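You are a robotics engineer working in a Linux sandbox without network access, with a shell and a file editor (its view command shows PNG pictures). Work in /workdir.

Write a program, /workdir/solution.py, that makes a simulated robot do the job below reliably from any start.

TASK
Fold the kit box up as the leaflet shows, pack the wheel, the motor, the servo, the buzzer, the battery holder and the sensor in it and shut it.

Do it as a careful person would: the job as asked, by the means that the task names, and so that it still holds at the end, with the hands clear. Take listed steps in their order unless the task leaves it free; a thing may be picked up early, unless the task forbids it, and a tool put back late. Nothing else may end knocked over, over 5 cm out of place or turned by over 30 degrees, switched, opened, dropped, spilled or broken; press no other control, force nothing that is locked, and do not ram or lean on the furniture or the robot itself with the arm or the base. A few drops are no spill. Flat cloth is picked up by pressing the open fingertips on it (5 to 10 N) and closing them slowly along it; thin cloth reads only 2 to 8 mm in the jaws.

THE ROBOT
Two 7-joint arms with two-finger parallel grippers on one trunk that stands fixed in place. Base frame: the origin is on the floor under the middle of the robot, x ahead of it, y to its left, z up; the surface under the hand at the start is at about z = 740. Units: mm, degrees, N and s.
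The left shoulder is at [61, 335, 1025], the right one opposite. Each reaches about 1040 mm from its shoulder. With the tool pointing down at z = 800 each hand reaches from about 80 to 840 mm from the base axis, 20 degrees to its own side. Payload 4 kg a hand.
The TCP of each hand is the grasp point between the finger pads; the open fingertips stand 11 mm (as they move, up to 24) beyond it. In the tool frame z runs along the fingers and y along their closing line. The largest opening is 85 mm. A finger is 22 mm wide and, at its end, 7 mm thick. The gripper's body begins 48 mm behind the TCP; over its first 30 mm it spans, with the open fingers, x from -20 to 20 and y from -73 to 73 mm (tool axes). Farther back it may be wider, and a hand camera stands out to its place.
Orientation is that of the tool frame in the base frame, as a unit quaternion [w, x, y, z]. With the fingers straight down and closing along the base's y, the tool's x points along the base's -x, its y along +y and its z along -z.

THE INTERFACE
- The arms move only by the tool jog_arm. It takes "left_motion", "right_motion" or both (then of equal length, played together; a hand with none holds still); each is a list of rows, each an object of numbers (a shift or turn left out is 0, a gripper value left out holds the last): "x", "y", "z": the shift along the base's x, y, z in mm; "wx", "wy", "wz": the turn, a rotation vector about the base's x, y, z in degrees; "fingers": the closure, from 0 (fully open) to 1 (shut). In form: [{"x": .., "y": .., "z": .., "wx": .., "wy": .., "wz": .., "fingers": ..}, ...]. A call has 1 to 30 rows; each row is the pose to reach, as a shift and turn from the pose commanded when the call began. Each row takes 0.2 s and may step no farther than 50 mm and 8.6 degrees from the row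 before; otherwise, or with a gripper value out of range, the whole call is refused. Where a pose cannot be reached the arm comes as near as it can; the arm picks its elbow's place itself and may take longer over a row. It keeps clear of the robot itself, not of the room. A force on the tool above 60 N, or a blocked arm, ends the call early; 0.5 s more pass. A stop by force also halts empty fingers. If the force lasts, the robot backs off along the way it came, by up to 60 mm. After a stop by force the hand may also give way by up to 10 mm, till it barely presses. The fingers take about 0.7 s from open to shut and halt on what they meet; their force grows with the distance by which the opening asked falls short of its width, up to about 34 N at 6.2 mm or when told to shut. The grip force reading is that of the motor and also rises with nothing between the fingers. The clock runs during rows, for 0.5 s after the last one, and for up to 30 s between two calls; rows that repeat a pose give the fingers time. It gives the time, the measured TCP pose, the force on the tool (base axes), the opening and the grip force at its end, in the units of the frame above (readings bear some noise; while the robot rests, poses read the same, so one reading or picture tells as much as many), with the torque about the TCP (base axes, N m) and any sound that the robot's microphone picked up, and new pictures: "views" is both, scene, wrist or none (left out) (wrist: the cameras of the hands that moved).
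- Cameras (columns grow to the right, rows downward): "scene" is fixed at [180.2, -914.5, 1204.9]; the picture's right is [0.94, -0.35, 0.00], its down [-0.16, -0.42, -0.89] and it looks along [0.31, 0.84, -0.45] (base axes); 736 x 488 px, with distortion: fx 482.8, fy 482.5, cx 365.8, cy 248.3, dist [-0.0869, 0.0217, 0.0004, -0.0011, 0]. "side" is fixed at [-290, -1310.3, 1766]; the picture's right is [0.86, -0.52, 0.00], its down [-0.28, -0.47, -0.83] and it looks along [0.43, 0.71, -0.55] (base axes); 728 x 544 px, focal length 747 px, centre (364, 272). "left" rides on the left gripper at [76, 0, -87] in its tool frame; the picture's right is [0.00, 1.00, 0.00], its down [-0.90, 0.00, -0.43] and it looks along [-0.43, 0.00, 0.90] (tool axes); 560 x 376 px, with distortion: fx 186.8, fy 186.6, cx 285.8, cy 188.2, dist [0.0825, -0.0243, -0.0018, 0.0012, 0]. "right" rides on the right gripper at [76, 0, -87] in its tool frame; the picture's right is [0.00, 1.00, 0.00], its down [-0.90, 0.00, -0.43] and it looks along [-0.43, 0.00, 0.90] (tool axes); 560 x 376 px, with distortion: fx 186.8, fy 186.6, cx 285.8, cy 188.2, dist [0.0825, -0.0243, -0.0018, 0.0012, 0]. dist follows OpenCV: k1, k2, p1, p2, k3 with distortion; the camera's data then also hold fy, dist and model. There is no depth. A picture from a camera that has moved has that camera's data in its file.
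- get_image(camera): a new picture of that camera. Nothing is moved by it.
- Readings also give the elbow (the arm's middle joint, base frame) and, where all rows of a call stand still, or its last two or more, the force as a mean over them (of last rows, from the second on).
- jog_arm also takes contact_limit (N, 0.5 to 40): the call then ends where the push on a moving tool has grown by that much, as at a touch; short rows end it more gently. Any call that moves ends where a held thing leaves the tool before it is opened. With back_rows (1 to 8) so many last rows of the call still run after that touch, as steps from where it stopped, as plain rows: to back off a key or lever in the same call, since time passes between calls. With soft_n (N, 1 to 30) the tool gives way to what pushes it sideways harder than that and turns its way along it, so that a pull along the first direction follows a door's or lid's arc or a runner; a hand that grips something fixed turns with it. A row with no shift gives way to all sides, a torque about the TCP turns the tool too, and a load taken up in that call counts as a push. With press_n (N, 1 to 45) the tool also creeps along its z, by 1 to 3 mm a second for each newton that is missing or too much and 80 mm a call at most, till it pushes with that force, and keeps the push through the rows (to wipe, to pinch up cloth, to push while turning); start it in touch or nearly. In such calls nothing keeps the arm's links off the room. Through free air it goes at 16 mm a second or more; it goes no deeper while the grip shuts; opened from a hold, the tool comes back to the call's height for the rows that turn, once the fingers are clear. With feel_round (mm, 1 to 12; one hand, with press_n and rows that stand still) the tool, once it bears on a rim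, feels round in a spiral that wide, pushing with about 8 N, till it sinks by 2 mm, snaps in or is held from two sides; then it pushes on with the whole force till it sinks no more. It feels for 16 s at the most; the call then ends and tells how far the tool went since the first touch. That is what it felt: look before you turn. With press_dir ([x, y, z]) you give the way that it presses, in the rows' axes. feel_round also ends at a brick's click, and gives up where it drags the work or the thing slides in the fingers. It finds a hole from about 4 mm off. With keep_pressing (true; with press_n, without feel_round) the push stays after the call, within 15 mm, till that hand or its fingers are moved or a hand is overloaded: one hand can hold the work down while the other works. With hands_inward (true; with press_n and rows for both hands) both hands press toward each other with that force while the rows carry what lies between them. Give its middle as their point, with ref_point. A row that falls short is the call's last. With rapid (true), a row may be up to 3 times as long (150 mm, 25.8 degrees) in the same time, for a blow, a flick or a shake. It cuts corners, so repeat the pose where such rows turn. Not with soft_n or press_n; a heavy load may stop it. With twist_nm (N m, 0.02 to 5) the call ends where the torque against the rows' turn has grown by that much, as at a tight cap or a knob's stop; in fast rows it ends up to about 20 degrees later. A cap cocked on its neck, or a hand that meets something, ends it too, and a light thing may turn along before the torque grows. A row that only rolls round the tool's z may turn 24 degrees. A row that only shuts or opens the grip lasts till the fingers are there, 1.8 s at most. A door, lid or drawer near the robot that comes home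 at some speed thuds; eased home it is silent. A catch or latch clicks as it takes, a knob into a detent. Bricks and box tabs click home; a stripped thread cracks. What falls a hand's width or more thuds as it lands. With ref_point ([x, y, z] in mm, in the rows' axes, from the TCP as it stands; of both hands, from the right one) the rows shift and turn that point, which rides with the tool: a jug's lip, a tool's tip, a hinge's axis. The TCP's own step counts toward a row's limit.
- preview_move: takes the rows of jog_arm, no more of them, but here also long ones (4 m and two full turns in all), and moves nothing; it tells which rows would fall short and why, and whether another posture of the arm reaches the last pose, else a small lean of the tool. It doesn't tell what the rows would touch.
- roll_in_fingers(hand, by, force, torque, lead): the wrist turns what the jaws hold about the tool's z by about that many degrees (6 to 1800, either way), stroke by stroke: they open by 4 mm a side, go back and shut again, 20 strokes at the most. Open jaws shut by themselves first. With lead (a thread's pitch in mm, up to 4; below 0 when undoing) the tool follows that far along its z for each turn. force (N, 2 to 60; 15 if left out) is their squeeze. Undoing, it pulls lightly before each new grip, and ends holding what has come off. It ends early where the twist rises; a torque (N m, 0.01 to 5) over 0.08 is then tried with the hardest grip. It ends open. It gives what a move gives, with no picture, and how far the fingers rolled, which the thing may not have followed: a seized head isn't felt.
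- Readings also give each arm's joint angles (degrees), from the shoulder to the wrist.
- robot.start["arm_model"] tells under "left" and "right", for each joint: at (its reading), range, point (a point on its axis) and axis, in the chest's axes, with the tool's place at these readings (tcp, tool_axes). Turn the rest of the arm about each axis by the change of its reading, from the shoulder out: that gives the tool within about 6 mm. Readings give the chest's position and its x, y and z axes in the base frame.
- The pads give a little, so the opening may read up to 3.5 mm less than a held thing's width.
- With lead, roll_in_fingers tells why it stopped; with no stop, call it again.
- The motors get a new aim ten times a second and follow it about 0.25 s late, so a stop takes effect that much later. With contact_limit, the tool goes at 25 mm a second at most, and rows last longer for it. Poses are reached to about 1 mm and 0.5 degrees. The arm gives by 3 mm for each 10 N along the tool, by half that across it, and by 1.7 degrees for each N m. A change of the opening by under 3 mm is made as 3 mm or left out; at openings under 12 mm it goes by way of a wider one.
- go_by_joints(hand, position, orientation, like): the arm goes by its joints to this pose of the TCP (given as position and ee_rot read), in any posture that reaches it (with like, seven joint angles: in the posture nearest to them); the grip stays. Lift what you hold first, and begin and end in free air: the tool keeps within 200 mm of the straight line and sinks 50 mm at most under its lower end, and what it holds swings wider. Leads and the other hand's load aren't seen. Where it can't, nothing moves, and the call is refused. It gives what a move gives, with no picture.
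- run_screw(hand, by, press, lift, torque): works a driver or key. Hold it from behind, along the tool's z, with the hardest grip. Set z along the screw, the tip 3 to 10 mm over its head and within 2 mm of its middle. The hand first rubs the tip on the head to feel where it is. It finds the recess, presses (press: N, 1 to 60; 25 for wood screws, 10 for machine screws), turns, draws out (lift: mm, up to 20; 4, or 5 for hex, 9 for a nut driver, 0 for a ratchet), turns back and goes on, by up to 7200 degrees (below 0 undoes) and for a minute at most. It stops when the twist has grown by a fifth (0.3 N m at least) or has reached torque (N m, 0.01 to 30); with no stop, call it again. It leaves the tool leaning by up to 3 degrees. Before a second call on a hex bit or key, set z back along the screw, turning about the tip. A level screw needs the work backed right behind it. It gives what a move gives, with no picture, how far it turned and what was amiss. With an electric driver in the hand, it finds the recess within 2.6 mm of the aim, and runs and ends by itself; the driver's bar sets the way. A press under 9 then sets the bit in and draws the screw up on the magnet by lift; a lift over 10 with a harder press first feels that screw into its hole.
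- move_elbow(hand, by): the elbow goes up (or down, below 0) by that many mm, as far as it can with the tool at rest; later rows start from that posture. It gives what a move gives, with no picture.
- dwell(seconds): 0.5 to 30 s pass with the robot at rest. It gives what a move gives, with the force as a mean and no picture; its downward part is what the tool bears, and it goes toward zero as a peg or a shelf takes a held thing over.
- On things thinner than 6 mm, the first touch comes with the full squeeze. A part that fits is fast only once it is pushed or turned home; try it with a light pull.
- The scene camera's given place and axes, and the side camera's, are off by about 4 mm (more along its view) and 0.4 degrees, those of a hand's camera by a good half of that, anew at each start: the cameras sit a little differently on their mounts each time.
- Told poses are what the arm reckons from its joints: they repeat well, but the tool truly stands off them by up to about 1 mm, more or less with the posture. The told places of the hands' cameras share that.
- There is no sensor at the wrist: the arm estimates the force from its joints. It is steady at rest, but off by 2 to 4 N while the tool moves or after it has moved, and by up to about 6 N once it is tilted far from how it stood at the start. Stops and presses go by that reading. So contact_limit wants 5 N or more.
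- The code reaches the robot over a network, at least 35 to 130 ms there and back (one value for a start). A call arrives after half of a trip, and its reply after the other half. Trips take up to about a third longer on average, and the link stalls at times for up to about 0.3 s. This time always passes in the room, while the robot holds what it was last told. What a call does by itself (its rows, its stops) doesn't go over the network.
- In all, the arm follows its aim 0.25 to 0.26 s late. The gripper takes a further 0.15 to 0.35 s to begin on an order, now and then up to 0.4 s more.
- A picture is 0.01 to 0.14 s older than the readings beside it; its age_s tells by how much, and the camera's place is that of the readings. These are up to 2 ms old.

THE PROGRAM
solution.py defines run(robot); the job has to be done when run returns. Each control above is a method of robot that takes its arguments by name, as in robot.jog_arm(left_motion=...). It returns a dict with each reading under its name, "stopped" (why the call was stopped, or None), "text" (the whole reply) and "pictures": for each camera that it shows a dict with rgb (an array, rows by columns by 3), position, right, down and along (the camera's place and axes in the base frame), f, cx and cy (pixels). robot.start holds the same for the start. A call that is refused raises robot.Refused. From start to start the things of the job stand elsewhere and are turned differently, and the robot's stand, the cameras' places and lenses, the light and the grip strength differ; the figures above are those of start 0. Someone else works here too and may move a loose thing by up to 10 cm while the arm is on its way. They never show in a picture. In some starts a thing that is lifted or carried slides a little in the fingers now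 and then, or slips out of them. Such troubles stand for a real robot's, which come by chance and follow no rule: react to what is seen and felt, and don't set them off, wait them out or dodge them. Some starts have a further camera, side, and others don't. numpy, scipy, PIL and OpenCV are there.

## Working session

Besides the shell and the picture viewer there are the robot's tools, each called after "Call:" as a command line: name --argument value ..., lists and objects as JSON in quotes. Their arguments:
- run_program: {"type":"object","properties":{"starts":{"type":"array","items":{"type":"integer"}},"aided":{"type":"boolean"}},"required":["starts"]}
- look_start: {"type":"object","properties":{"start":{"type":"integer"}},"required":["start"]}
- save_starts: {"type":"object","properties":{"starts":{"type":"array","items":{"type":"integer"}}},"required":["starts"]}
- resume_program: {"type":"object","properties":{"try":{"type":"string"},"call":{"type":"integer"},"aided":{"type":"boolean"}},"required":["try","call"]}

Start 0 reads:
t: 0.0
left_position: [487.9, 394.0, 998.5]
left_ee_rot: [0.0, -0.001, 1.0, 0.0]
left_ft_force: [0.0, 0.0, 0.0]
left_torque: [0.0, 0.0, 0.0]
left_finger_gap: 85.2
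left_finger_force: 0.1
left_joint angles: [14.7, 20.8, 32.7, 92.7, -11.8, 69.9, -159.7]
left_elbow: [208.7, 296.9, 1417.0]
right_position: [374.1, -41.1, 1027.7]
right_ee_rot: [0.002, 0.0, 1.0, 0.0]
right_ft_force: [0.0, 0.0, 0.0]
right_torque: [0.0, 0.0, 0.0]
right_finger_gap: 85.2
right_finger_force: 0.1
right_joint angles: [36.2, 17.6, -8.6, 89.1, 2.8, 73.3, 134.8]
right_elbow: [165.1, -259.9, 1426.2]
chest position: [0.1, 0.1, 1024.6]
chest axes: [[1.0, 0.0, 0.0], [0.0, 1.0, 0.0], [0.0, 0.0, 1.0]]
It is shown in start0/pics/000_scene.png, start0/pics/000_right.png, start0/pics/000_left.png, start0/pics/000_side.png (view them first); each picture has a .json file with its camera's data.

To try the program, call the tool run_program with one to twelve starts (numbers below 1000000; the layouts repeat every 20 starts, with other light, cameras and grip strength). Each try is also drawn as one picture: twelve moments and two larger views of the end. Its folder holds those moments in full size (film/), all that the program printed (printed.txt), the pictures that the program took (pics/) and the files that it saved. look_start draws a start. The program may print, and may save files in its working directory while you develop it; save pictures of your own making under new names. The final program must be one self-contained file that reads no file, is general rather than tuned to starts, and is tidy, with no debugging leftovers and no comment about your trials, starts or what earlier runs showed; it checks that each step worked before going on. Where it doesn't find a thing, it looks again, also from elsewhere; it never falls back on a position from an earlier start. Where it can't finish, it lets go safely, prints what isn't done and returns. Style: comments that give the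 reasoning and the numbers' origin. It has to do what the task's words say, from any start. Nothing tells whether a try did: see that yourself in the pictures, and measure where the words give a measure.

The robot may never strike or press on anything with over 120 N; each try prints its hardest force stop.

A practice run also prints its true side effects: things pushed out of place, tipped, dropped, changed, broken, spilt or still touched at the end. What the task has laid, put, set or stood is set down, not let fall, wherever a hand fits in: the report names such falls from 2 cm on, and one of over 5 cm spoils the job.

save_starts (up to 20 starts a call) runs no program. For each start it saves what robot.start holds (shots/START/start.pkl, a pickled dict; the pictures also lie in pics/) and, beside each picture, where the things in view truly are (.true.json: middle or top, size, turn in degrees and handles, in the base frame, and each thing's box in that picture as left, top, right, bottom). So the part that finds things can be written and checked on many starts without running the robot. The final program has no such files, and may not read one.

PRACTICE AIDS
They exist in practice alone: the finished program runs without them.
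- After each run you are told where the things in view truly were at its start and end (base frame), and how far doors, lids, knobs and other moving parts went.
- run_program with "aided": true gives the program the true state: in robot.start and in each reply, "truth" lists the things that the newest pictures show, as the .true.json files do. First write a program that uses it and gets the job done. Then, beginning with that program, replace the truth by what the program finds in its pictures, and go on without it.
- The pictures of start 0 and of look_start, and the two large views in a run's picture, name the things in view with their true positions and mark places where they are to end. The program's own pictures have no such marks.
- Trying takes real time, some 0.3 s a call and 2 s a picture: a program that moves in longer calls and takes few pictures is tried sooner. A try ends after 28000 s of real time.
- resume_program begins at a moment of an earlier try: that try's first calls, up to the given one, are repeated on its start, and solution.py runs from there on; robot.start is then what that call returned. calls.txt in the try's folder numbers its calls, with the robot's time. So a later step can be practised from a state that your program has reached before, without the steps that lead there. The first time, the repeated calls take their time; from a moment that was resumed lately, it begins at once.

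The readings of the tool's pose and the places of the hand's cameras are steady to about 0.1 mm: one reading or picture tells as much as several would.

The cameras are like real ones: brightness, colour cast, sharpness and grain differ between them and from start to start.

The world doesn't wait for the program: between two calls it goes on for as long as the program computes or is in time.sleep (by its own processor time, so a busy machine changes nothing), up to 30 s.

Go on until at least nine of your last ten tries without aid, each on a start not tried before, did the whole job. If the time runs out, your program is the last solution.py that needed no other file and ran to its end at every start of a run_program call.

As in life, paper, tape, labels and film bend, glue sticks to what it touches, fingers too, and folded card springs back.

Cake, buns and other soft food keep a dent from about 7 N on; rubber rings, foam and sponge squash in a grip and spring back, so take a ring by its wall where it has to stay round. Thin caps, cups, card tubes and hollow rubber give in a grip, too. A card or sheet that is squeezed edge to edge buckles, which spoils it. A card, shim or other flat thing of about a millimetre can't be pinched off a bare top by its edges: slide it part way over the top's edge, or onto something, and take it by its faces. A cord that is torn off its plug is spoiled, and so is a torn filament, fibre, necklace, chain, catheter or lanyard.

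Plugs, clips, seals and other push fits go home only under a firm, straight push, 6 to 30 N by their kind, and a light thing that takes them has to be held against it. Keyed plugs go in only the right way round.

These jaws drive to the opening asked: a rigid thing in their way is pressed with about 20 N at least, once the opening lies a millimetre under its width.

```bash
cd /workdir; ls -laR . | head -100; nproc; free -g
```

```text
.:
total 16
drwxr-xr-x  4 agent agent 4096 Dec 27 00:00 .
drwxr-xr-x 22 root  root  4096 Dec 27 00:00 ..
drwxr-xr-x  2 agent agent 4096 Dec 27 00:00 pics
drwxr-xr-x  3 agent agent 4096 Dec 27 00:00 start0

./pics:
total 8
drwxr-xr-x 2 agent agent 4096 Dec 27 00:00 .
drwxr-xr-x 4 agent agent 4096 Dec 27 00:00 ..

./start0:
total 12
drwxr-xr-x 3 agent agent 4096 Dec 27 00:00 .
drwxr-xr-x 4 agent agent 4096 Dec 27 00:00 ..
drwxr-xr-x 2 agent agent 4096 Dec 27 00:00 pics

./start0/pics:
total 1648
drwxr-xr-x 2 agent agent   4096 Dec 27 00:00 .
drwxr-xr-x 3 agent agent   4096 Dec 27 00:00 ..
-rw-r--r-- 1 agent agent    272 Jan  1  1970 000_left.json
-rw-r--r-- 1 agent agent 309822 Jan  1  1970 000_left.png
-rw-r--r-- 1 agent agent    271 Jan  1  1970 000_right.json
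-rw-r--r-- 1 agent agent 275831 Jan  1  1970 000_right.png
-rw-r--r-- 1 agent agent    275 Jan  1  1970 000_scene.json
-rw-r--r-- 1 agent agent 462639 Jan  1  1970 000_scene.png
-rw-r--r-- 1 agent agent    198 Jan  1  1970 000_side.json
-rw-r--r-- 1 agent agent 606476 Jan  1  1970 000_side.png
2
               total        used        free      shared  buff/cache   available
Mem:               3           0           3           0           0           3
Swap:              0           0           0
```

View /workdir/start0/pics/000_scene.png

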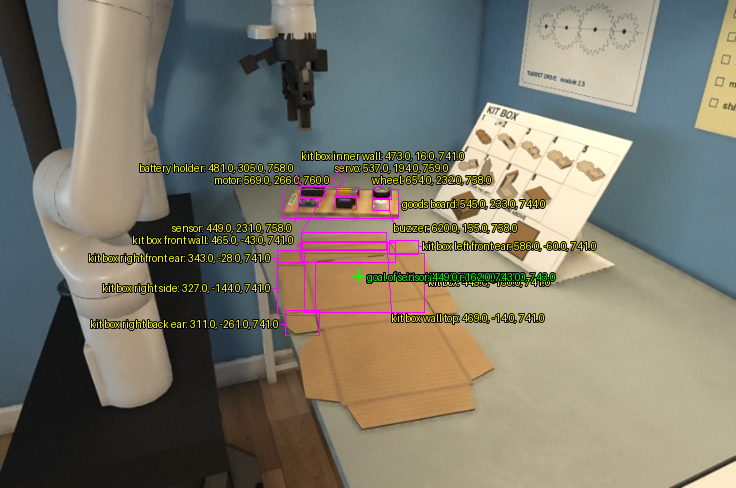

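View /workdir/start0/pics/000_right.png

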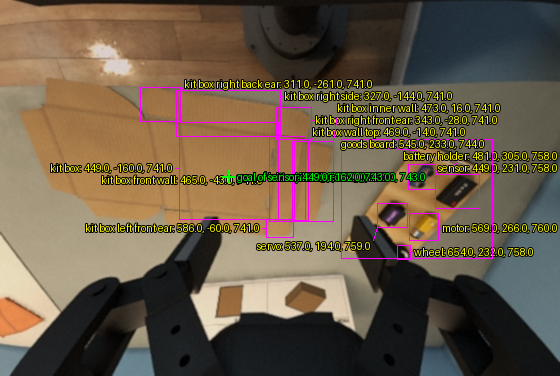

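View /workdir/start0/pics/000_left.png

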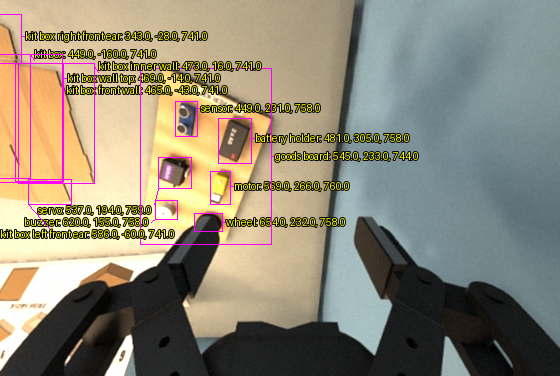

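View /workdir/start0/pics/000_side.png

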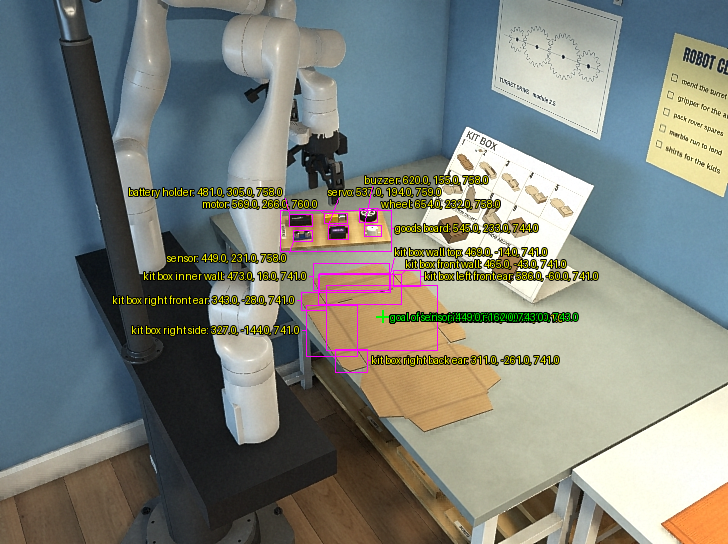

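Call:
save_starts --starts '[0,1,2,3,4,5,6,7,8,9,10,11,12,13,14,15,16,17,18,19]'

```text
shots/0: start.pkl, pics/000_scene.true.json, pics/000_right.true.json, pics/000_left.true.json, pics/000_side.true.json
shots/1: start.pkl, pics/000_scene.true.json, pics/000_right.true.json, pics/000_left.true.json, pics/000_side.true.json
shots/2: start.pkl, pics/000_scene.true.json, pics/000_right.true.json, pics/000_left.true.json, pics/000_side.true.json
shots/3: start.pkl, pics/000_scene.true.json, pics/000_right.true.json, pics/000_left.true.json, pics/000_side.true.json
shots/4: start.pkl, pics/000_scene.true.json, pics/000_right.true.json, pics/000_left.true.json, pics/000_side.true.json
shots/5: start.pkl, pics/000_scene.true.json, pics/000_right.true.json, pics/000_left.true.json, pics/000_side.true.json
shots/6: start.pkl, pics/000_scene.true.json, pics/000_right.true.json, pics/000_left.true.json, pics/000_side.true.json
shots/7: start.pkl, pics/000_scene.true.json, pics/000_right.true.json, pics/000_left.true.json, pics/000_side.true.json
shots/8: start.pkl, pics/000_scene.true.json, pics/000_right.true.json, pics/000_left.true.json, pics/000_side.true.json
shots/9: start.pkl, pics/000_scene.true.json, pics/000_right.true.json, pics/000_left.true.json, pics/000_side.true.json
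shots/10: start.pkl, pics/000_scene.true.json, pics/000_right.true.json, pics/000_left.true.json, pics/000_side.true.json
shots/11: start.pkl, pics/000_scene.true.json, pics/000_right.true.json, pics/000_left.true.json, pics/000_side.true.json
shots/12: start.pkl, pics/000_scene.true.json, pics/000_right.true.json, pics/000_left.true.json, pics/000_side.true.json
shots/13: start.pkl, pics/000_scene.true.json, pics/000_right.true.json, pics/000_left.true.json, pics/000_side.true.json
shots/14: start.pkl, pics/000_scene.true.json, pics/000_right.true.json, pics/000_left.true.json, pics/000_side.true.json
shots/15: start.pkl, pics/000_scene.true.json, pics/000_right.true.json, pics/000_left.true.json, pics/000_side.true.json
shots/16: start.pkl, pics/000_scene.true.json, pics/000_right.true.json, pics/000_left.true.json, pics/000_side.true.json
shots/17: start.pkl, pics/000_scene.true.json, pics/000_right.true.json, pics/000_left.true.json, pics/000_side.true.json
shots/18: start.pkl, pics/000_scene.true.json, pics/000_right.true.json, pics/000_left.true.json, pics/000_side.true.json
shots/19: start.pkl, pics/000_scene.true.json, pics/000_right.true.json, pics/000_left.true.json, pics/000_side.true.json
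```

```bash
cd /workdir; cat start0/pics/*.json; python3 -c "import sys; print(sys.version)"; pip list 2>/dev/null
```

```text
{"position": [412.0, 394.1, 1085.1], "right": [-0.0018, 1.0, 0.0001], "down": [0.9025, 0.0016, 0.4306], "along": [0.4306, 0.0008, -0.9025], "f": 186.8, "cx": 285.8, "cy": 188.2, "fy": 186.6, "dist": [0.0825, -0.0243, -0.0018, 0.0012, 0], "model": "radial", "age_s": 0.042}{"position": [298.2, -41.8, 1114.4], "right": [-0.001, 1.0, 0.0008], "down": [0.9009, 0.0005, 0.4339], "along": [0.4339, 0.0011, -0.9009], "f": 186.8, "cx": 285.8, "cy": 188.2, "fy": 186.6, "dist": [0.0825, -0.0243, -0.0018, 0.0012, 0], "model": "radial", "age_s": 0.053}{"position": [180.2, -914.5, 1204.9], "right": [0.936, -0.3521, 0.0], "down": [-0.1586, -0.4216, -0.8928], "along": [0.3143, 0.8356, -0.4505], "f": 482.8, "cx": 365.8, "cy": 248.3, "fy": 482.5, "dist": [-0.0869, 0.0217, 0.0004, -0.0011, 0], "model": "radial", "age_s": 0.023}{"position": [-290.0, -1310.3, 1766.0], "right": [0.8568, -0.5157, 0.0], "down": [-0.2845, -0.4728, -0.834], "along": [0.4301, 0.7146, -0.5518], "f": 747.3, "cx": 364.0, "cy": 272.0, "age_s": 0.027}3.13.15 (main, Aug  5 2026, 12:25:43) [GCC 15.3.0]
```

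```bash
cd /workdir; ls shots/0 shots/0/pics; python3 - <<'E'
import json,pickle
for c in ['scene','right','left','side']:
    d=json.load(open(f'shots/0/pics/000_{c}.true.json'))
    print(c, type(d))
    if c in('scene',):
        for t in (d if isinstance(d,list) else d.items()): print(t)
    else:
        print([t['name'] for t in d] if isinstance(d,list) else d)
s=pickle.load(open('shots/0/start.pkl','rb'))
for k,v in s.items():
    if k=='pictures':
        for c,p in v.items(): print(c,{a:(b.shape if hasattr(b,'shape') and a=='rgb' else b) for a,b in p.items()})
    else: print(k,v)
import numpy,scipy,cv2,PIL
print(numpy.__version__,scipy.__version__,cv2.__version__,PIL.__version__)
for m in ['matplotlib','mujoco','numba','torch','sklearn','skimage']:
    try:
        __import__(m); print(m,'ok')
    except Exception as e: print(m,'no')
E
which gcc g++ cc clang
```

```text
shots/0:
pics
start.pkl

shots/0/pics:
000_left.json
000_left.png
000_left.true.json
000_right.json
000_right.png
000_right.true.json
000_scene.json
000_scene.png
000_scene.true.json
000_side.json
000_side.png
000_side.true.json
scene <class 'dict'>
('time_s', 0.0)
('things', [{'name': 'kit box', 'centre': [449.0, -160.0, 741.0], 'size': [193.0, 183.0, 3.0], 'yaw': 172.0, 'tilt': 0, 'foot_top_z': [740.0, 743.0], 'box': [304, 253, 424, 312]}, {'name': 'wheel', 'centre': [654.0, 232.0, 758.0], 'size': [50.0, 50.0, 18.0], 'yaw': -114.0, 'tilt': 0, 'foot_top_z': [749.0, 767.0], 'box': [372, 187, 391, 199]}, {'name': 'kit box inside', 'top': [449.0, -162.0, 743.0], 'size': [166.0, 146.0], 'yaw': 172.0}, {'name': 'motor', 'centre': [569.0, 266.0, 760.0], 'size': [61.0, 22.0, 23.0], 'yaw': -22.0, 'tilt': 0, 'foot_top_z': [749.0, 772.0], 'box': [336, 187, 359, 197]}, {'name': 'servo', 'centre': [537.0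, 194.0, 759.0], 'size': [54.0, 42.0, 20.0], 'yaw': -27.0, 'tilt': 0, 'foot_top_z': [749.0, 769.0], 'box': [335, 196, 356, 209]}, {'name': 'buzzer', 'centre': [620.0, 155.0, 758.0], 'size': [44.0, 30.0, 18.0], 'yaw': -29.0, 'tilt': 0, 'foot_top_z': [749.0, 767.0], 'box': [372, 198, 389, 210]}, {'name': 'battery holder', 'centre': [481.0, 305.0, 758.0], 'size': [62.0, 34.0, 18.0], 'yaw': -26.0, 'tilt': 0, 'foot_top_z': [749.0, 767.0], 'box': [300, 186, 325, 197]}, {'name': 'sensor', 'centre': [449.0, 231.0, 758.0], 'size': [48.0, 22.0, 18.0], 'yaw': -21.0, 'tilt': 0, 'foot_top_z': [749.0, 767.0], 'box': [298, 198, 318, 207]}, {'name': 'kit box right front ear', 'centre': [343.0, -28.0, 741.0], 'handles': [[350.0, -6.0, 741.0]], 'moves': 'turns', 'axis': [0.99, -0.13, 0.0], 'pivot': [338.0, -57.0, 741.0], 'now': -0.0, 'shut_open': [90.0, 0.0], 'box': [277, 250, 302, 265]}, {'name': 'kit box front wall', 'centre': [465.0, -43.0, 741.0], 'moves': 'turns', 'axis': [0.99, -0.13, 0.0], 'pivot': [461.0, -70.0, 741.0], 'now': -0.0, 'shut_open': [90.0, 0.0], 'box': [300, 242, 395, 262]}, {'name': 'kit box wall top', 'centre': [469.0, -14.0, 741.0], 'moves': 'turns', 'axis': [0.99, -0.13, 0.0], 'pivot': [468.0, -17.0, 741.0], 'now': -0.0, 'shut_open': [90.0, 0.0], 'box': [302, 241, 387, 250]}, {'name': 'goods board', 'centre': [545.0, 233.0, 744.0], 'size': [170.0, 290.0, 9.0], 'yaw': -114.0, 'tilt': 0, 'foot_top_z': [740.0, 749.0], 'box': [283, 189, 398, 218]}, {'name': 'kit box right side', 'centre': [327.0, -144.0, 741.0], 'moves': 'turns', 'axis': [0.13, 0.99, 0.0], 'pivot': [353.0, -148.0, 741.0], 'now': 0.0, 'shut_open': [90.0, 0.0], 'box': [277, 262, 315, 315]}, {'name': 'kit box inner wall', 'centre': [473.0, 16.0, 741.0], 'handles': [[475.0, 34.0, 741.0]], 'moves': 'turns',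 'axis': [0.99, -0.13, 0.0], 'pivot': [469.0, -10.0, 741.0], 'now': -0.0, 'shut_open': [90.0, 0.0], 'box': [301, 232, 386, 249]}, {'name': 'kit box left front ear', 'centre': [586.0, -60.0, 741.0], 'handles': [[579.0, -36.0, 741.0]], 'moves': 'turns', 'axis': [0.99, -0.13, 0.0], 'pivot': [583.0, -90.0, 741.0], 'now': -0.0, 'shut_open': [90.0, 0.0], 'box': [389, 240, 418, 254]}, {'name': 'kit box right back ear', 'centre': [311.0, -261.0, 741.0], 'handles': [[312.0, -284.0, 741.0]], 'moves': 'turns', 'axis': [-0.99, 0.13, 0.0], 'pivot': [314.0, -231.0, 741.0], 'now': 0.0, 'shut_open': [90.0, 0.0], 'box': [285, 310, 319, 335]}])
right <class 'dict'>
{'time_s': 0.0, 'things': [{'name': 'kit box', 'centre': [449.0, -160.0, 741.0], 'size': [193.0, 183.0, 3.0], 'yaw': 172.0, 'tilt': 0, 'foot_top_z': [740.0, 743.0], 'box': [179, 122, 278, 219]}, {'name': 'wheel', 'centre': [654.0, 232.0, 758.0], 'size': [50.0, 50.0, 18.0], 'yaw': -114.0, 'tilt': 0, 'foot_top_z': [749.0, 767.0], 'box': [397, 245, 410, 259]}, {'name': 'kit box inside', 'top': [449.0, -162.0, 743.0], 'size': [166.0, 146.0], 'yaw': 172.0}, {'name': 'motor', 'centre': [569.0, 266.0, 760.0], 'size': [61.0, 22.0, 23.0], 'yaw': -22.0, 'tilt': 0, 'foot_top_z': [749.0, 772.0], 'box': [409, 213, 438, 240]}, {'name': 'servo', 'centre': [537.0, 194.0, 759.0], 'size': [54.0, 42.0, 20.0], 'yaw': -27.0, 'tilt': 0, 'foot_top_z': [749.0, 769.0], 'box': [377, 203, 407, 227]}, {'name': 'buzzer', 'centre': [620.0, 155.0, 758.0], 'size': [44.0, 30.0, 18.0], 'yaw': -29.0, 'tilt': 0, 'foot_top_z': [749.0, 767.0]}, {'name': 'battery holder', 'centre': [481.0, 305.0, 758.0], 'size': [62.0, 34.0, 18.0], 'yaw': -26.0, 'tilt': 0, 'foot_top_z': [749.0, 767.0], 'box': [435, 174, 479, 208]}, {'name': 'sensor', 'centre': [449.0, 231.0, 758.0],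 'size': [48.0, 22.0, 18.0], 'yaw': -21.0, 'tilt': 0, 'foot_top_z': [749.0, 767.0], 'box': [408, 164, 435, 189]}, {'name': 'kit box right front ear', 'centre': [343.0, -28.0, 741.0], 'handles': [[350.0, -6.0, 741.0]], 'moves': 'turns', 'axis': [0.99, -0.13, 0.0], 'pivot': [338.0, -57.0, 741.0], 'now': -0.0, 'shut_open': [90.0, 0.0], 'box': [276, 107, 311, 139]}, {'name': 'kit box front wall', 'centre': [465.0, -43.0, 741.0], 'moves': 'turns', 'axis': [0.99, -0.13, 0.0], 'pivot': [461.0, -70.0, 741.0], 'now': -0.0, 'shut_open': [90.0, 0.0], 'box': [269, 136, 305, 221]}, {'name': 'kit box wall top', 'centre': [469.0, -14.0, 741.0], 'moves': 'turns', 'axis': [0.99, -0.13, 0.0], 'pivot': [468.0, -17.0, 741.0], 'now': -0.0, 'shut_open': [90.0, 0.0], 'box': [292, 141, 308, 220]}, {'name': 'goods board', 'centre': [545.0, 233.0, 744.0], 'size': [170.0, 290.0, 9.0], 'yaw': -114.0, 'tilt': 0, 'foot_top_z': [740.0, 749.0], 'box': [341, 139, 492, 258]}, {'name': 'kit box right side', 'centre': [327.0, -144.0, 741.0], 'moves': 'turns', 'axis': [0.13, 0.99, 0.0], 'pivot': [353.0, -148.0, 741.0], 'now': 0.0, 'shut_open': [90.0, 0.0], 'box': [176, 90, 280, 136]}, {'name': 'kit box inner wall', 'centre': [473.0, 16.0, 741.0], 'handles': [[475.0, 34.0, 741.0]], 'moves': 'turns', 'axis': [0.99, -0.13, 0.0], 'pivot': [469.0, -10.0, 741.0], 'now': -0.0, 'shut_open': [90.0, 0.0], 'box': [294, 141, 333, 221]}, {'name': 'kit box left front ear', 'centre': [586.0, -60.0, 741.0], 'handles': [[579.0, -36.0, 741.0]], 'moves': 'turns', 'axis': [0.99, -0.13, 0.0], 'pivot': [583.0, -90.0, 741.0], 'now': -0.0, 'shut_open': [90.0, 0.0], 'box': [266, 219, 293, 237]}, {'name': 'kit box right back ear', 'centre': [311.0, -261.0, 741.0], 'handles': [[312.0, -284.0, 741.0]], 'moves': 'turns', 'axis': [-0.99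, 0.13, 0.0], 'pivot': [314.0, -231.0, 741.0], 'now': 0.0, 'shut_open': [90.0, 0.0], 'box': [140, 87, 180, 121]}]}
left <class 'dict'>
{'time_s': 0.0, 'things': [{'name': 'kit box', 'centre': [449.0, -160.0, 741.0], 'size': [193.0, 183.0, 3.0], 'yaw': 172.0, 'tilt': 0, 'foot_top_z': [740.0, 743.0], 'box': [-26, 54, 30, 178]}, {'name': 'wheel', 'centre': [654.0, 232.0, 758.0], 'size': [50.0, 50.0, 18.0], 'yaw': -114.0, 'tilt': 0, 'foot_top_z': [749.0, 767.0], 'box': [194, 213, 222, 231]}, {'name': 'kit box inside', 'top': [449.0, -162.0, 743.0], 'size': [166.0, 146.0], 'yaw': 172.0}, {'name': 'motor', 'centre': [569.0, 266.0, 760.0], 'size': [61.0, 22.0, 23.0], 'yaw': -22.0, 'tilt': 0, 'foot_top_z': [749.0, 772.0], 'box': [210, 171, 230, 204]}, {'name': 'servo', 'centre': [537.0, 194.0, 759.0], 'size': [54.0, 42.0, 20.0], 'yaw': -27.0, 'tilt': 0, 'foot_top_z': [749.0, 769.0], 'box': [158, 157, 191, 188]}, {'name': 'buzzer', 'centre': [620.0, 155.0, 758.0], 'size': [44.0, 30.0, 18.0], 'yaw': -29.0, 'tilt': 0, 'foot_top_z': [749.0, 767.0], 'box': [155, 200, 177, 219]}, {'name': 'battery holder', 'centre': [481.0, 305.0, 758.0], 'size': [62.0, 34.0, 18.0], 'yaw': -26.0, 'tilt': 0, 'foot_top_z': [749.0, 767.0], 'box': [218, 118, 251, 163]}, {'name': 'sensor', 'centre': [449.0, 231.0, 758.0], 'size': [48.0, 22.0, 18.0], 'yaw': -21.0, 'tilt': 0, 'foot_top_z': [749.0, 767.0], 'box': [175, 101, 197, 136]}, {'name': 'kit box right front ear', 'centre': [343.0, -28.0, 741.0], 'handles': [[350.0, -6.0, 741.0]], 'moves': 'turns', 'axis': [0.99, -0.13, 0.0], 'pivot': [338.0, -57.0, 741.0], 'now': -0.0, 'shut_open': [90.0, 0.0], 'box': [-20, 14, 21, 63]}, {'name': 'kit box front wall', 'centre': [465.0, -43.0, 741.0], 'moves': 'turns', 'axis': [0.99, -0.13, 0.0], 'pivot': [461.0, -70.0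, 741.0], 'now': -0.0, 'shut_open': [90.0, 0.0], 'box': [-22, 54, 62, 182]}, {'name': 'kit box wall top', 'centre': [469.0, -14.0, 741.0], 'moves': 'turns', 'axis': [0.99, -0.13, 0.0], 'pivot': [468.0, -17.0, 741.0], 'now': -0.0, 'shut_open': [90.0, 0.0], 'box': [15, 63, 63, 181]}, {'name': 'goods board', 'centre': [545.0, 233.0, 744.0], 'size': [170.0, 290.0, 9.0], 'yaw': -114.0, 'tilt': 0, 'foot_top_z': [740.0, 749.0], 'box': [140, 68, 271, 244]}, {'name': 'kit box right side', 'centre': [327.0, -144.0, 741.0], 'moves': 'turns', 'axis': [0.13, 0.99, 0.0], 'pivot': [353.0, -148.0, 741.0], 'now': 0.0, 'shut_open': [90.0, 0.0]}, {'name': 'kit box inner wall', 'centre': [473.0, 16.0, 741.0], 'handles': [[475.0, 34.0, 741.0]], 'moves': 'turns', 'axis': [0.99, -0.13, 0.0], 'pivot': [469.0, -10.0, 741.0], 'now': -0.0, 'shut_open': [90.0, 0.0], 'box': [18, 63, 94, 183]}, {'name': 'kit box left front ear', 'centre': [586.0, -60.0, 741.0], 'handles': [[579.0, -36.0, 741.0]], 'moves': 'turns', 'axis': [0.99, -0.13, 0.0], 'pivot': [583.0, -90.0, 741.0], 'now': -0.0, 'shut_open': [90.0, 0.0], 'box': [28, 179, 71, 204]}, {'name': 'kit box right back ear', 'centre': [311.0, -261.0, 741.0], 'handles': [[312.0, -284.0, 741.0]], 'moves': 'turns', 'axis': [-0.99, 0.13, 0.0], 'pivot': [314.0, -231.0, 741.0], 'now': 0.0, 'shut_open': [90.0, 0.0]}]}
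side <class 'dict'>
{'time_s': 0.0, 'things': [{'name': 'kit box', 'centre': [449.0, -160.0, 741.0], 'size': [193.0, 183.0, 3.0], 'yaw': 172.0, 'tilt': 0, 'foot_top_z': [740.0, 743.0], 'box': [326, 285, 437, 350]}, {'name': 'wheel', 'centre': [654.0, 232.0, 758.0], 'size': [50.0, 50.0, 18.0], 'yaw': -114.0, 'tilt': 0, 'foot_top_z': [749.0, 767.0], 'box': [359, 208, 377, 222]}, {'name': 'kit box inside', 'top': [449.0, -162.0, 743.0], 'size': [166.0, 146.0], 'yaw': 172.0}, {'name': 'motor', 'centre': [569.0, 266.0, 760.0], 'size': [61.0, 22.0, 23.0], 'yaw': -22.0, 'tilt': 0, 'foot_top_z': [749.0, 772.0], 'box': [324, 213, 347, 223]}, {'name': 'servo', 'centre': [537.0, 194.0, 759.0], 'size': [54.0, 42.0, 20.0], 'yaw': -27.0, 'tilt': 0, 'foot_top_z': [749.0, 769.0], 'box': [328, 225, 348, 239]}, {'name': 'buzzer', 'centre': [620.0, 155.0, 758.0], 'size': [44.0, 30.0, 18.0], 'yaw': -29.0, 'tilt': 0, 'foot_top_z': [749.0, 767.0], 'box': [364, 225, 381, 236]}, {'name': 'battery holder', 'centre': [481.0, 305.0, 758.0], 'size': [62.0, 34.0, 18.0], 'yaw': -26.0, 'tilt': 0, 'foot_top_z': [749.0, 767.0], 'box': [289, 214, 312, 226]}, {'name': 'sensor', 'centre': [449.0, 231.0, 758.0], 'size': [48.0, 22.0, 18.0], 'yaw': -21.0, 'tilt': 0, 'foot_top_z': [749.0, 767.0], 'box': [293, 230, 312, 241]}, {'name': 'kit box right front ear', 'centre': [343.0, -28.0, 741.0], 'handles': [[350.0, -6.0, 741.0]], 'moves': 'turns', 'axis': [0.99, -0.13, 0.0], 'pivot': [338.0, -57.0, 741.0], 'now': -0.0, 'shut_open': [90.0, 0.0], 'box': [301, 292, 326, 310]}, {'name': 'kit box front wall', 'centre': [465.0, -43.0, 741.0], 'moves': 'turns', 'axis': [0.99, -0.13, 0.0], 'pivot': [461.0, -70.0, 741.0], 'now': -0.0, 'shut_open': [90.0, 0.0], 'box': [318, 274, 401, 304]}, {'name': 'kit box wall top', 'centre':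 [469.0, -14.0, 741.0], 'moves': 'turns', 'axis': [0.99, -0.13, 0.0], 'pivot': [468.0, -17.0, 741.0], 'now': -0.0, 'shut_open': [90.0, 0.0], 'box': [319, 273, 390, 292]}, {'name': 'goods board', 'centre': [545.0, 233.0, 744.0], 'size': [170.0, 290.0, 9.0], 'yaw': -114.0, 'tilt': 0, 'foot_top_z': [740.0, 749.0], 'box': [280, 210, 391, 251]}, {'name': 'kit box right side', 'centre': [327.0, -144.0, 741.0], 'moves': 'turns', 'axis': [0.13, 0.99, 0.0], 'pivot': [353.0, -148.0, 741.0], 'now': 0.0, 'shut_open': [90.0, 0.0], 'box': [306, 305, 357, 356]}, {'name': 'kit box inner wall', 'centre': [473.0, 16.0, 741.0], 'handles': [[475.0, 34.0, 741.0]], 'moves': 'turns', 'axis': [0.99, -0.13, 0.0], 'pivot': [469.0, -10.0, 741.0], 'now': -0.0, 'shut_open': [90.0, 0.0], 'box': [313, 263, 389, 290]}, {'name': 'kit box left front ear', 'centre': [586.0, -60.0, 741.0], 'handles': [[579.0, -36.0, 741.0]], 'moves': 'turns', 'axis': [0.99, -0.13, 0.0], 'pivot': [583.0, -90.0, 741.0], 'now': -0.0, 'shut_open': [90.0, 0.0], 'box': [393, 270, 420, 286]}, {'name': 'kit box right back ear', 'centre': [311.0, -261.0, 741.0], 'handles': [[312.0, -284.0, 741.0]], 'moves': 'turns', 'axis': [-0.99, 0.13, 0.0], 'pivot': [314.0, -231.0, 741.0], 'now': 0.0, 'shut_open': [90.0, 0.0], 'box': [335, 349, 367, 372]}]}
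stopped None
text t: 0.0
left_position: [487.9, 394.0, 998.5]
left_ee_rot: [0.0, -0.001, 1.0, 0.0]
left_ft_force: [0.0, 0.0, 0.0]
left_torque: [0.0, 0.0, 0.0]
left_finger_gap: 85.2
left_finger_force: 0.1
left_joint angles: [14.7, 20.8, 32.7, 92.7, -11.8, 69.9, -159.7]
left_elbow: [208.7, 296.9, 1417.0]
right_position: [374.1, -41.1, 1027.7]
right_ee_rot: [0.002, 0.0, 1.0, 0.0]
right_ft_force: [0.0, 0.0, 0.0]
right_torque: [0.0, 0.0, 0.0]
right_finger_gap: 85.2
right_finger_force: 0.1
right_joint angles: [36.2, 17.6, -8.6, 89.1, 2.8, 73.3, 134.8]
right_elbow: [165.1, -259.9, 1426.2]
chest position: [0.1, 0.1, 1024.6]
chest axes: [[1.0, 0.0, 0.0], [0.0, 1.0, 0.0], [0.0, 0.0, 1.0]]
t 0.0
left_position [487.9, 394.0, 998.5]
left_ee_rot [0.0, -0.001, 1.0, 0.0]
left_ft_force [0.0, 0.0, 0.0]
left_torque [0.0, 0.0, 0.0]
left_finger_gap 85.2
left_finger_force 0.1
left_joint angles [14.7, 20.8, 32.7, 92.7, -11.8, 69.9, -159.7]
left_elbow [208.7, 296.9, 1417.0]
right_position [374.1, -41.1, 1027.7]
right_ee_rot [0.002, 0.0, 1.0, 0.0]
right_ft_force [0.0, 0.0, 0.0]
right_torque [0.0, 0.0, 0.0]
right_finger_gap 85.2
right_finger_force 0.1
right_joint angles [36.2, 17.6, -8.6, 89.1, 2.8, 73.3, 134.8]
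right_elbow [165.1, -259.9, 1426.2]
chest position [0.1, 0.1, 1024.6]
chest axes [[1.0, 0.0, 0.0], [0.0, 1.0, 0.0], [0.0, 0.0, 1.0]]
scene {'position': array([ 180.2, -914.5, 1204.9]), 'right': array([ 0.936 , -0.3521,  0.    ]), 'down': array([-0.1586, -0.4216, -0.8928]), 'along': array([ 0.3143,  0.8356, -0.4505]), 'f': 482.8, 'cx': 365.8, 'cy': 248.3, 'fy': 482.5, 'dist': array([-0.0869,  0.0217,  0.0004, -0.0011,  0.    ]), 'model': 'radial', 'age_s': 0.023, 'rgb': (488, 736, 3)}
right {'position': array([ 298.2,  -41.8, 1114.4]), 'right': array([-1.e-03,  1.e+00,  8.e-04]), 'down': array([9.009e-01, 5.000e-04, 4.339e-01]), 'along': array([ 0.4339,  0.0011, -0.9009]), 'f': 186.8, 'cx': 285.8, 'cy': 188.2, 'fy': 186.6, 'dist': array([ 0.0825, -0.0243, -0.0018,  0.0012,  0.    ]), 'model': 'radial', 'age_s': 0.053, 'rgb': (376, 560, 3)}
left {'position': array([ 412. ,  394.1, 1085.1]), 'right': array([-1.8e-03,  1.0e+00,  1.0e-04]), 'down': array([0.9025, 0.0016, 0.4306]), 'along': array([ 4.306e-01,  8.000e-04, -9.025e-01]), 'f': 186.8, 'cx': 285.8, 'cy': 188.2, 'fy': 186.6, 'dist': array([ 0.0825, -0.0243, -0.0018,  0.0012,  0.    ]), 'model': 'radial', 'age_s': 0.042, 'rgb': (376, 560, 3)}
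side {'position': array([ -290. , -1310.3,  1766. ]), 'right': array([ 0.8568, -0.5157,  0.    ]), 'down': array([-0.2845, -0.4728, -0.834 ]), 'along': array([ 0.4301,  0.7146, -0.5518]), 'f': 747.3, 'cx': 364.0, 'cy': 272.0, 'age_s': 0.027, 'rgb': (544, 728, 3)}
arm_model {'left': {'at': [14.7, 20.8, 32.73, 92.73, -11.8, 69.94, -159.67], 'range': [[-175.0, 175.0], [-126.0, 126.0], [-175.0, 175.0], [2.0, 145.0], [-175.0, 175.0], [-117.0, 117.0], [-175.0, 175.0]], 'point': [[60.0, 330.0, -128.4], [61.4, 335.2, 0.0], [135.3, 322.4, 196.7], [209.3, 297.4, 392.1], [394.6, 359.7, 319.4], [487.9, 394.2, 283.0], [487.9, 394.0, 115.6]], 'axis': [[0.0, 0.0, -1.0], [0.2537, 0.9673, 0.0], [0.3435, -0.0901, 0.9348], [-0.2754, 0.942, 0.192], [0.8805, 0.3273, -0.343], [-0.3485, 0.9373, -0.0001], [0.0, 0.0, -1.0]], 'slides': [False, False, False, False, False, False, False], 'tcp': [488.0, 394.0, -26.5], 'tool_axes': [[-1.0, -0.0011, 0.0], [-0.0011, 1.0, 0.0], [0.0, 0.0, -1.0]]}, 'right': {'at': [36.2, 17.58, -8.58, 89.14, 2.84, 73.31, 134.85], 'range': [[-175.0, 175.0], [-126.0, 126.0], [-175.0, 175.0], [2.0, 145.0], [-175.0, 175.0], [-117.0, 117.0], [-175.0, 175.0]], 'point': [[60.0, -330.0, -128.4], [63.2, -334.3, 0.0], [118.2, -302.0, 200.6], [165.0, -259.9, 401.4], [301.5, -113.6, 342.4], [373.0, -41.5, 312.3], [373.5, -41.3, 144.8]], 'axis': [[0.0, 0.0, 1.0], [-0.5906, 0.807, 0.0], [-0.2438, -0.1784, -0.9533], [-0.6988, 0.7139, 0.0451], [-0.6761, -0.6797, 0.2844], [-0.7095, 0.7047, -0.0025], [-0.0039, -0.0004, 1.0]], 'slides': [False, False, False, False, False, False, False], 'tcp': [374.1, -41.3, 2.8], 'tool_axes': [[-1.0, -0.0008, -0.0039], [-0.0008, 1.0, 0.0004], [0.0039, 0.0004, -1.0]]}}
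2.3.5 1.16.1 4.12.0 12.3.0
matplotlib no
mujoco ok
numba no
torch no
sklearn no
skimage nowhich: no gcc in (/usr/local/sbin:/usr/local/bin:/usr/sbin:/usr/bin:/sbin:/bin)
which: no g++ in (/usr/local/sbin:/usr/local/bin:/usr/sbin:/usr/bin:/sbin:/bin)
which: no cc in (/usr/local/sbin:/usr/local/bin:/usr/sbin:/usr/bin:/sbin:/bin)
which: no clang in (/usr/local/sbin:/usr/local/bin:/usr/sbin:/usr/bin:/sbin:/bin)
```

```bash
cd /workdir; mkdir -p v; python3 - <<'E'
from PIL import Image
im=Image.open('shots/0/pics/000_scene.png'); im.resize((1472,976),Image.LANCZOS).save('v/a.png')
im.crop((420,90,650,300)).resize((1150,1050),Image.LANCZOS).save('v/b.png')
im=Image.open('shots/0/pics/000_right.png'); im.resize((1400,940),Image.LANCZOS).save('v/c.png')
import mujoco; print(mujoco.__version__)
E
```

```text
3.10.0
```

View /workdir/v/a.png

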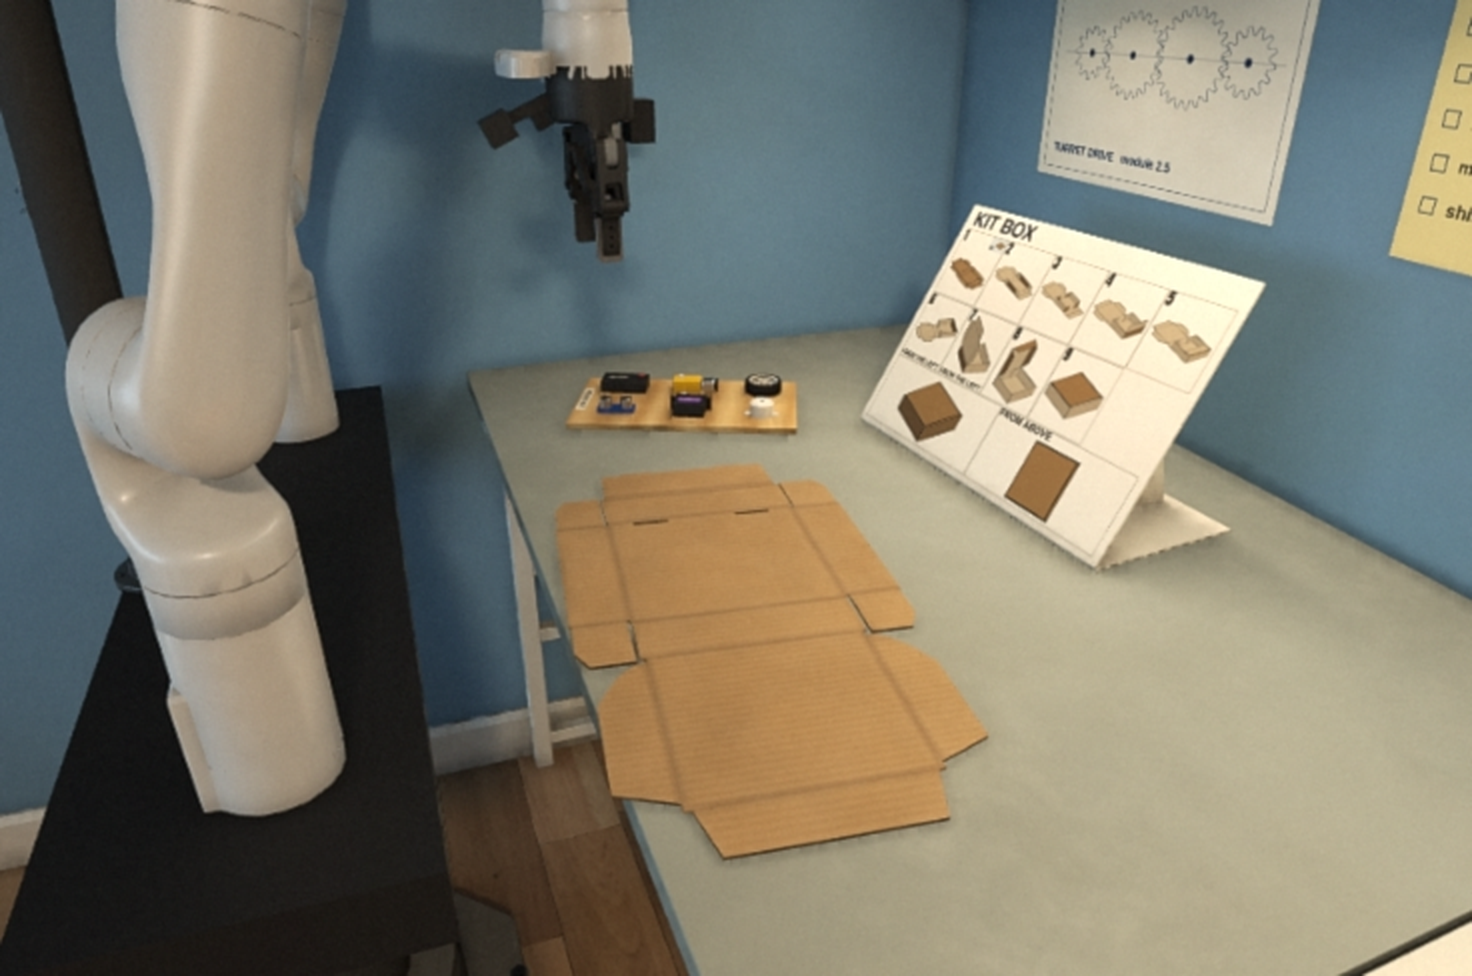

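View /workdir/v/b.png

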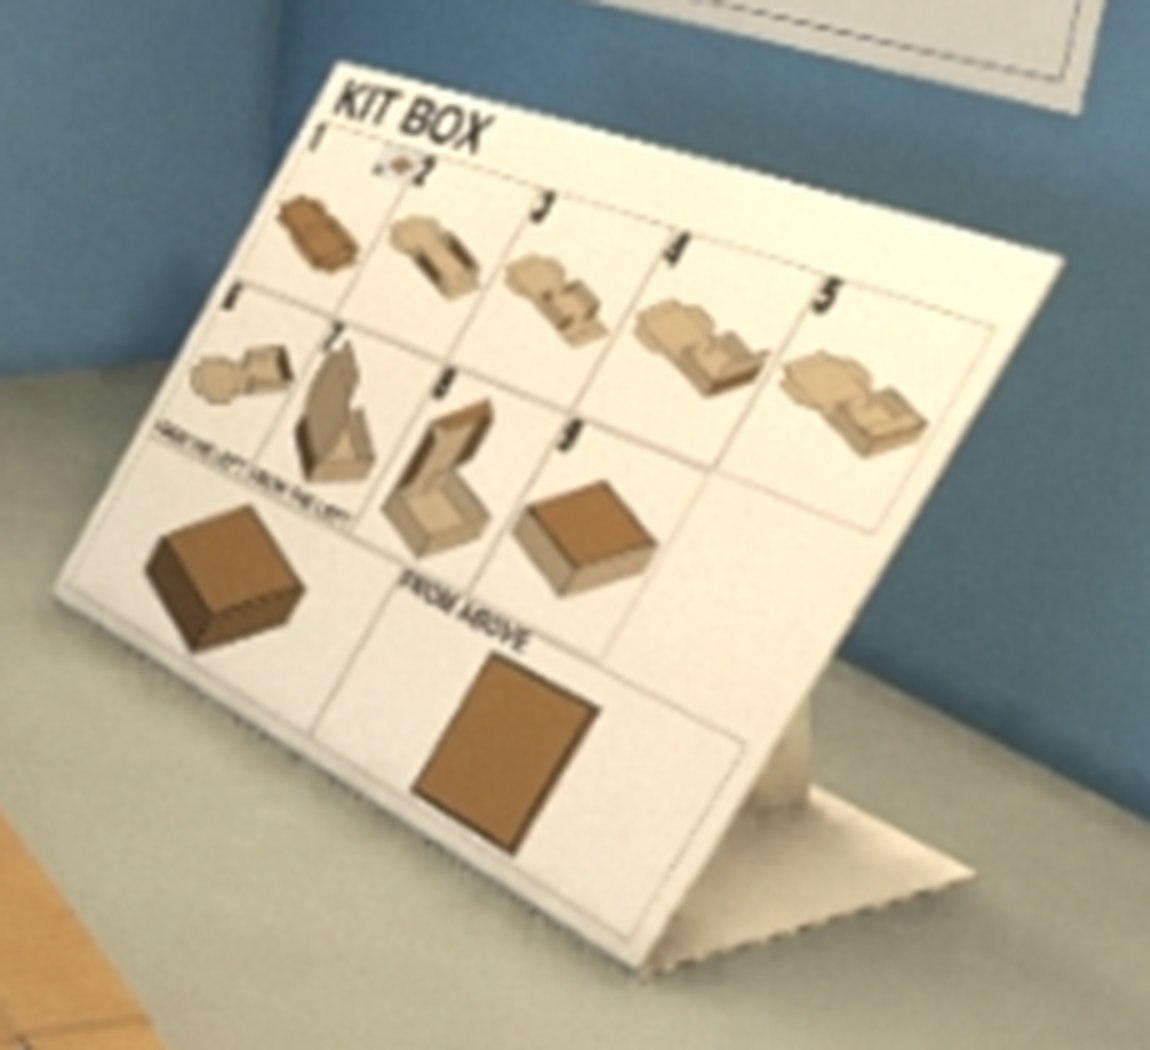

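View /workdir/v/c.png

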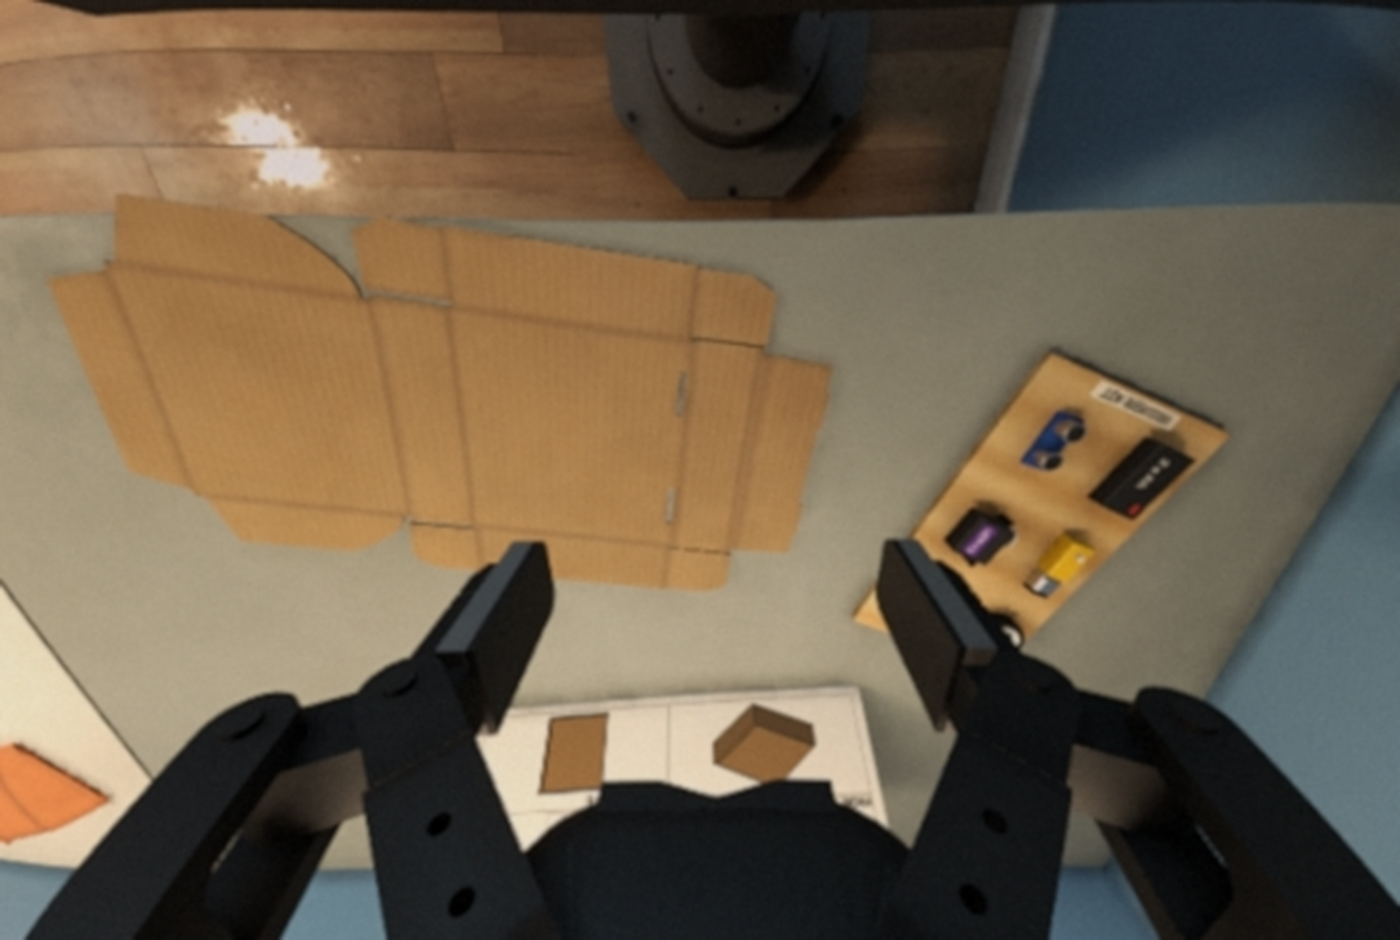

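```bash
cd /workdir; python3 - <<'E'
import json,pickle
from PIL import Image
for s in range(20):
    d=json.load(open(f'shots/{s}/pics/000_scene.true.json'))
    T={t['name']:t for t in d['things']}
    st=pickle.load(open(f'shots/{s}/start.pkl','rb'))
    b=T.get('kit box'); g=T.get('goods board')
    print(s,b['centre'],b['size'],b['yaw'],'| in',T['kit box inside']['size'],'| board',g['centre'],g['yaw'],'| L',st['left_position'],'R',st['right_position'], len(T), st['pictures']['scene']['position'])
names=set()
for s in range(20):
    for c in ['scene','left','right','side']:
        d=json.load(open(f'shots/{s}/pics/000_{c}.true.json'))
        names|={t['name'] for t in d['things']}
print(names)
for k in range(2):
    W=Image.new('RGB',(490*4,325*3))
    for i in range(10):
        im=Image.open(f'shots/{k*10+i}/pics/000_scene.png'); 
        W.paste(im.resize((490,325),Image.LANCZOS),((i%4)*490,(i//4)*325))
    W.save(f'v/m{k}.png')
E
```

```text
0 [449.0, -160.0, 741.0] [193.0, 183.0, 3.0] 172.0 | in [166.0, 146.0] | board [545.0, 233.0, 744.0] -114.0 | L [487.9, 394.0, 998.5] R [374.1, -41.1, 1027.7] 16 [ 180.2 -914.5 1204.9]Traceback (most recent call last):
  File "<stdin>", line 8, in <module>
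TypeError: 'NoneType' object is not subscriptable
```

View /workdir/v/m0.png

```text
The path /workdir/v/m0.png does not exist. Please provide a valid path.
```

View /workdir/v/m1.png

```text
The path /workdir/v/m1.png does not exist. Please provide a valid path.
```

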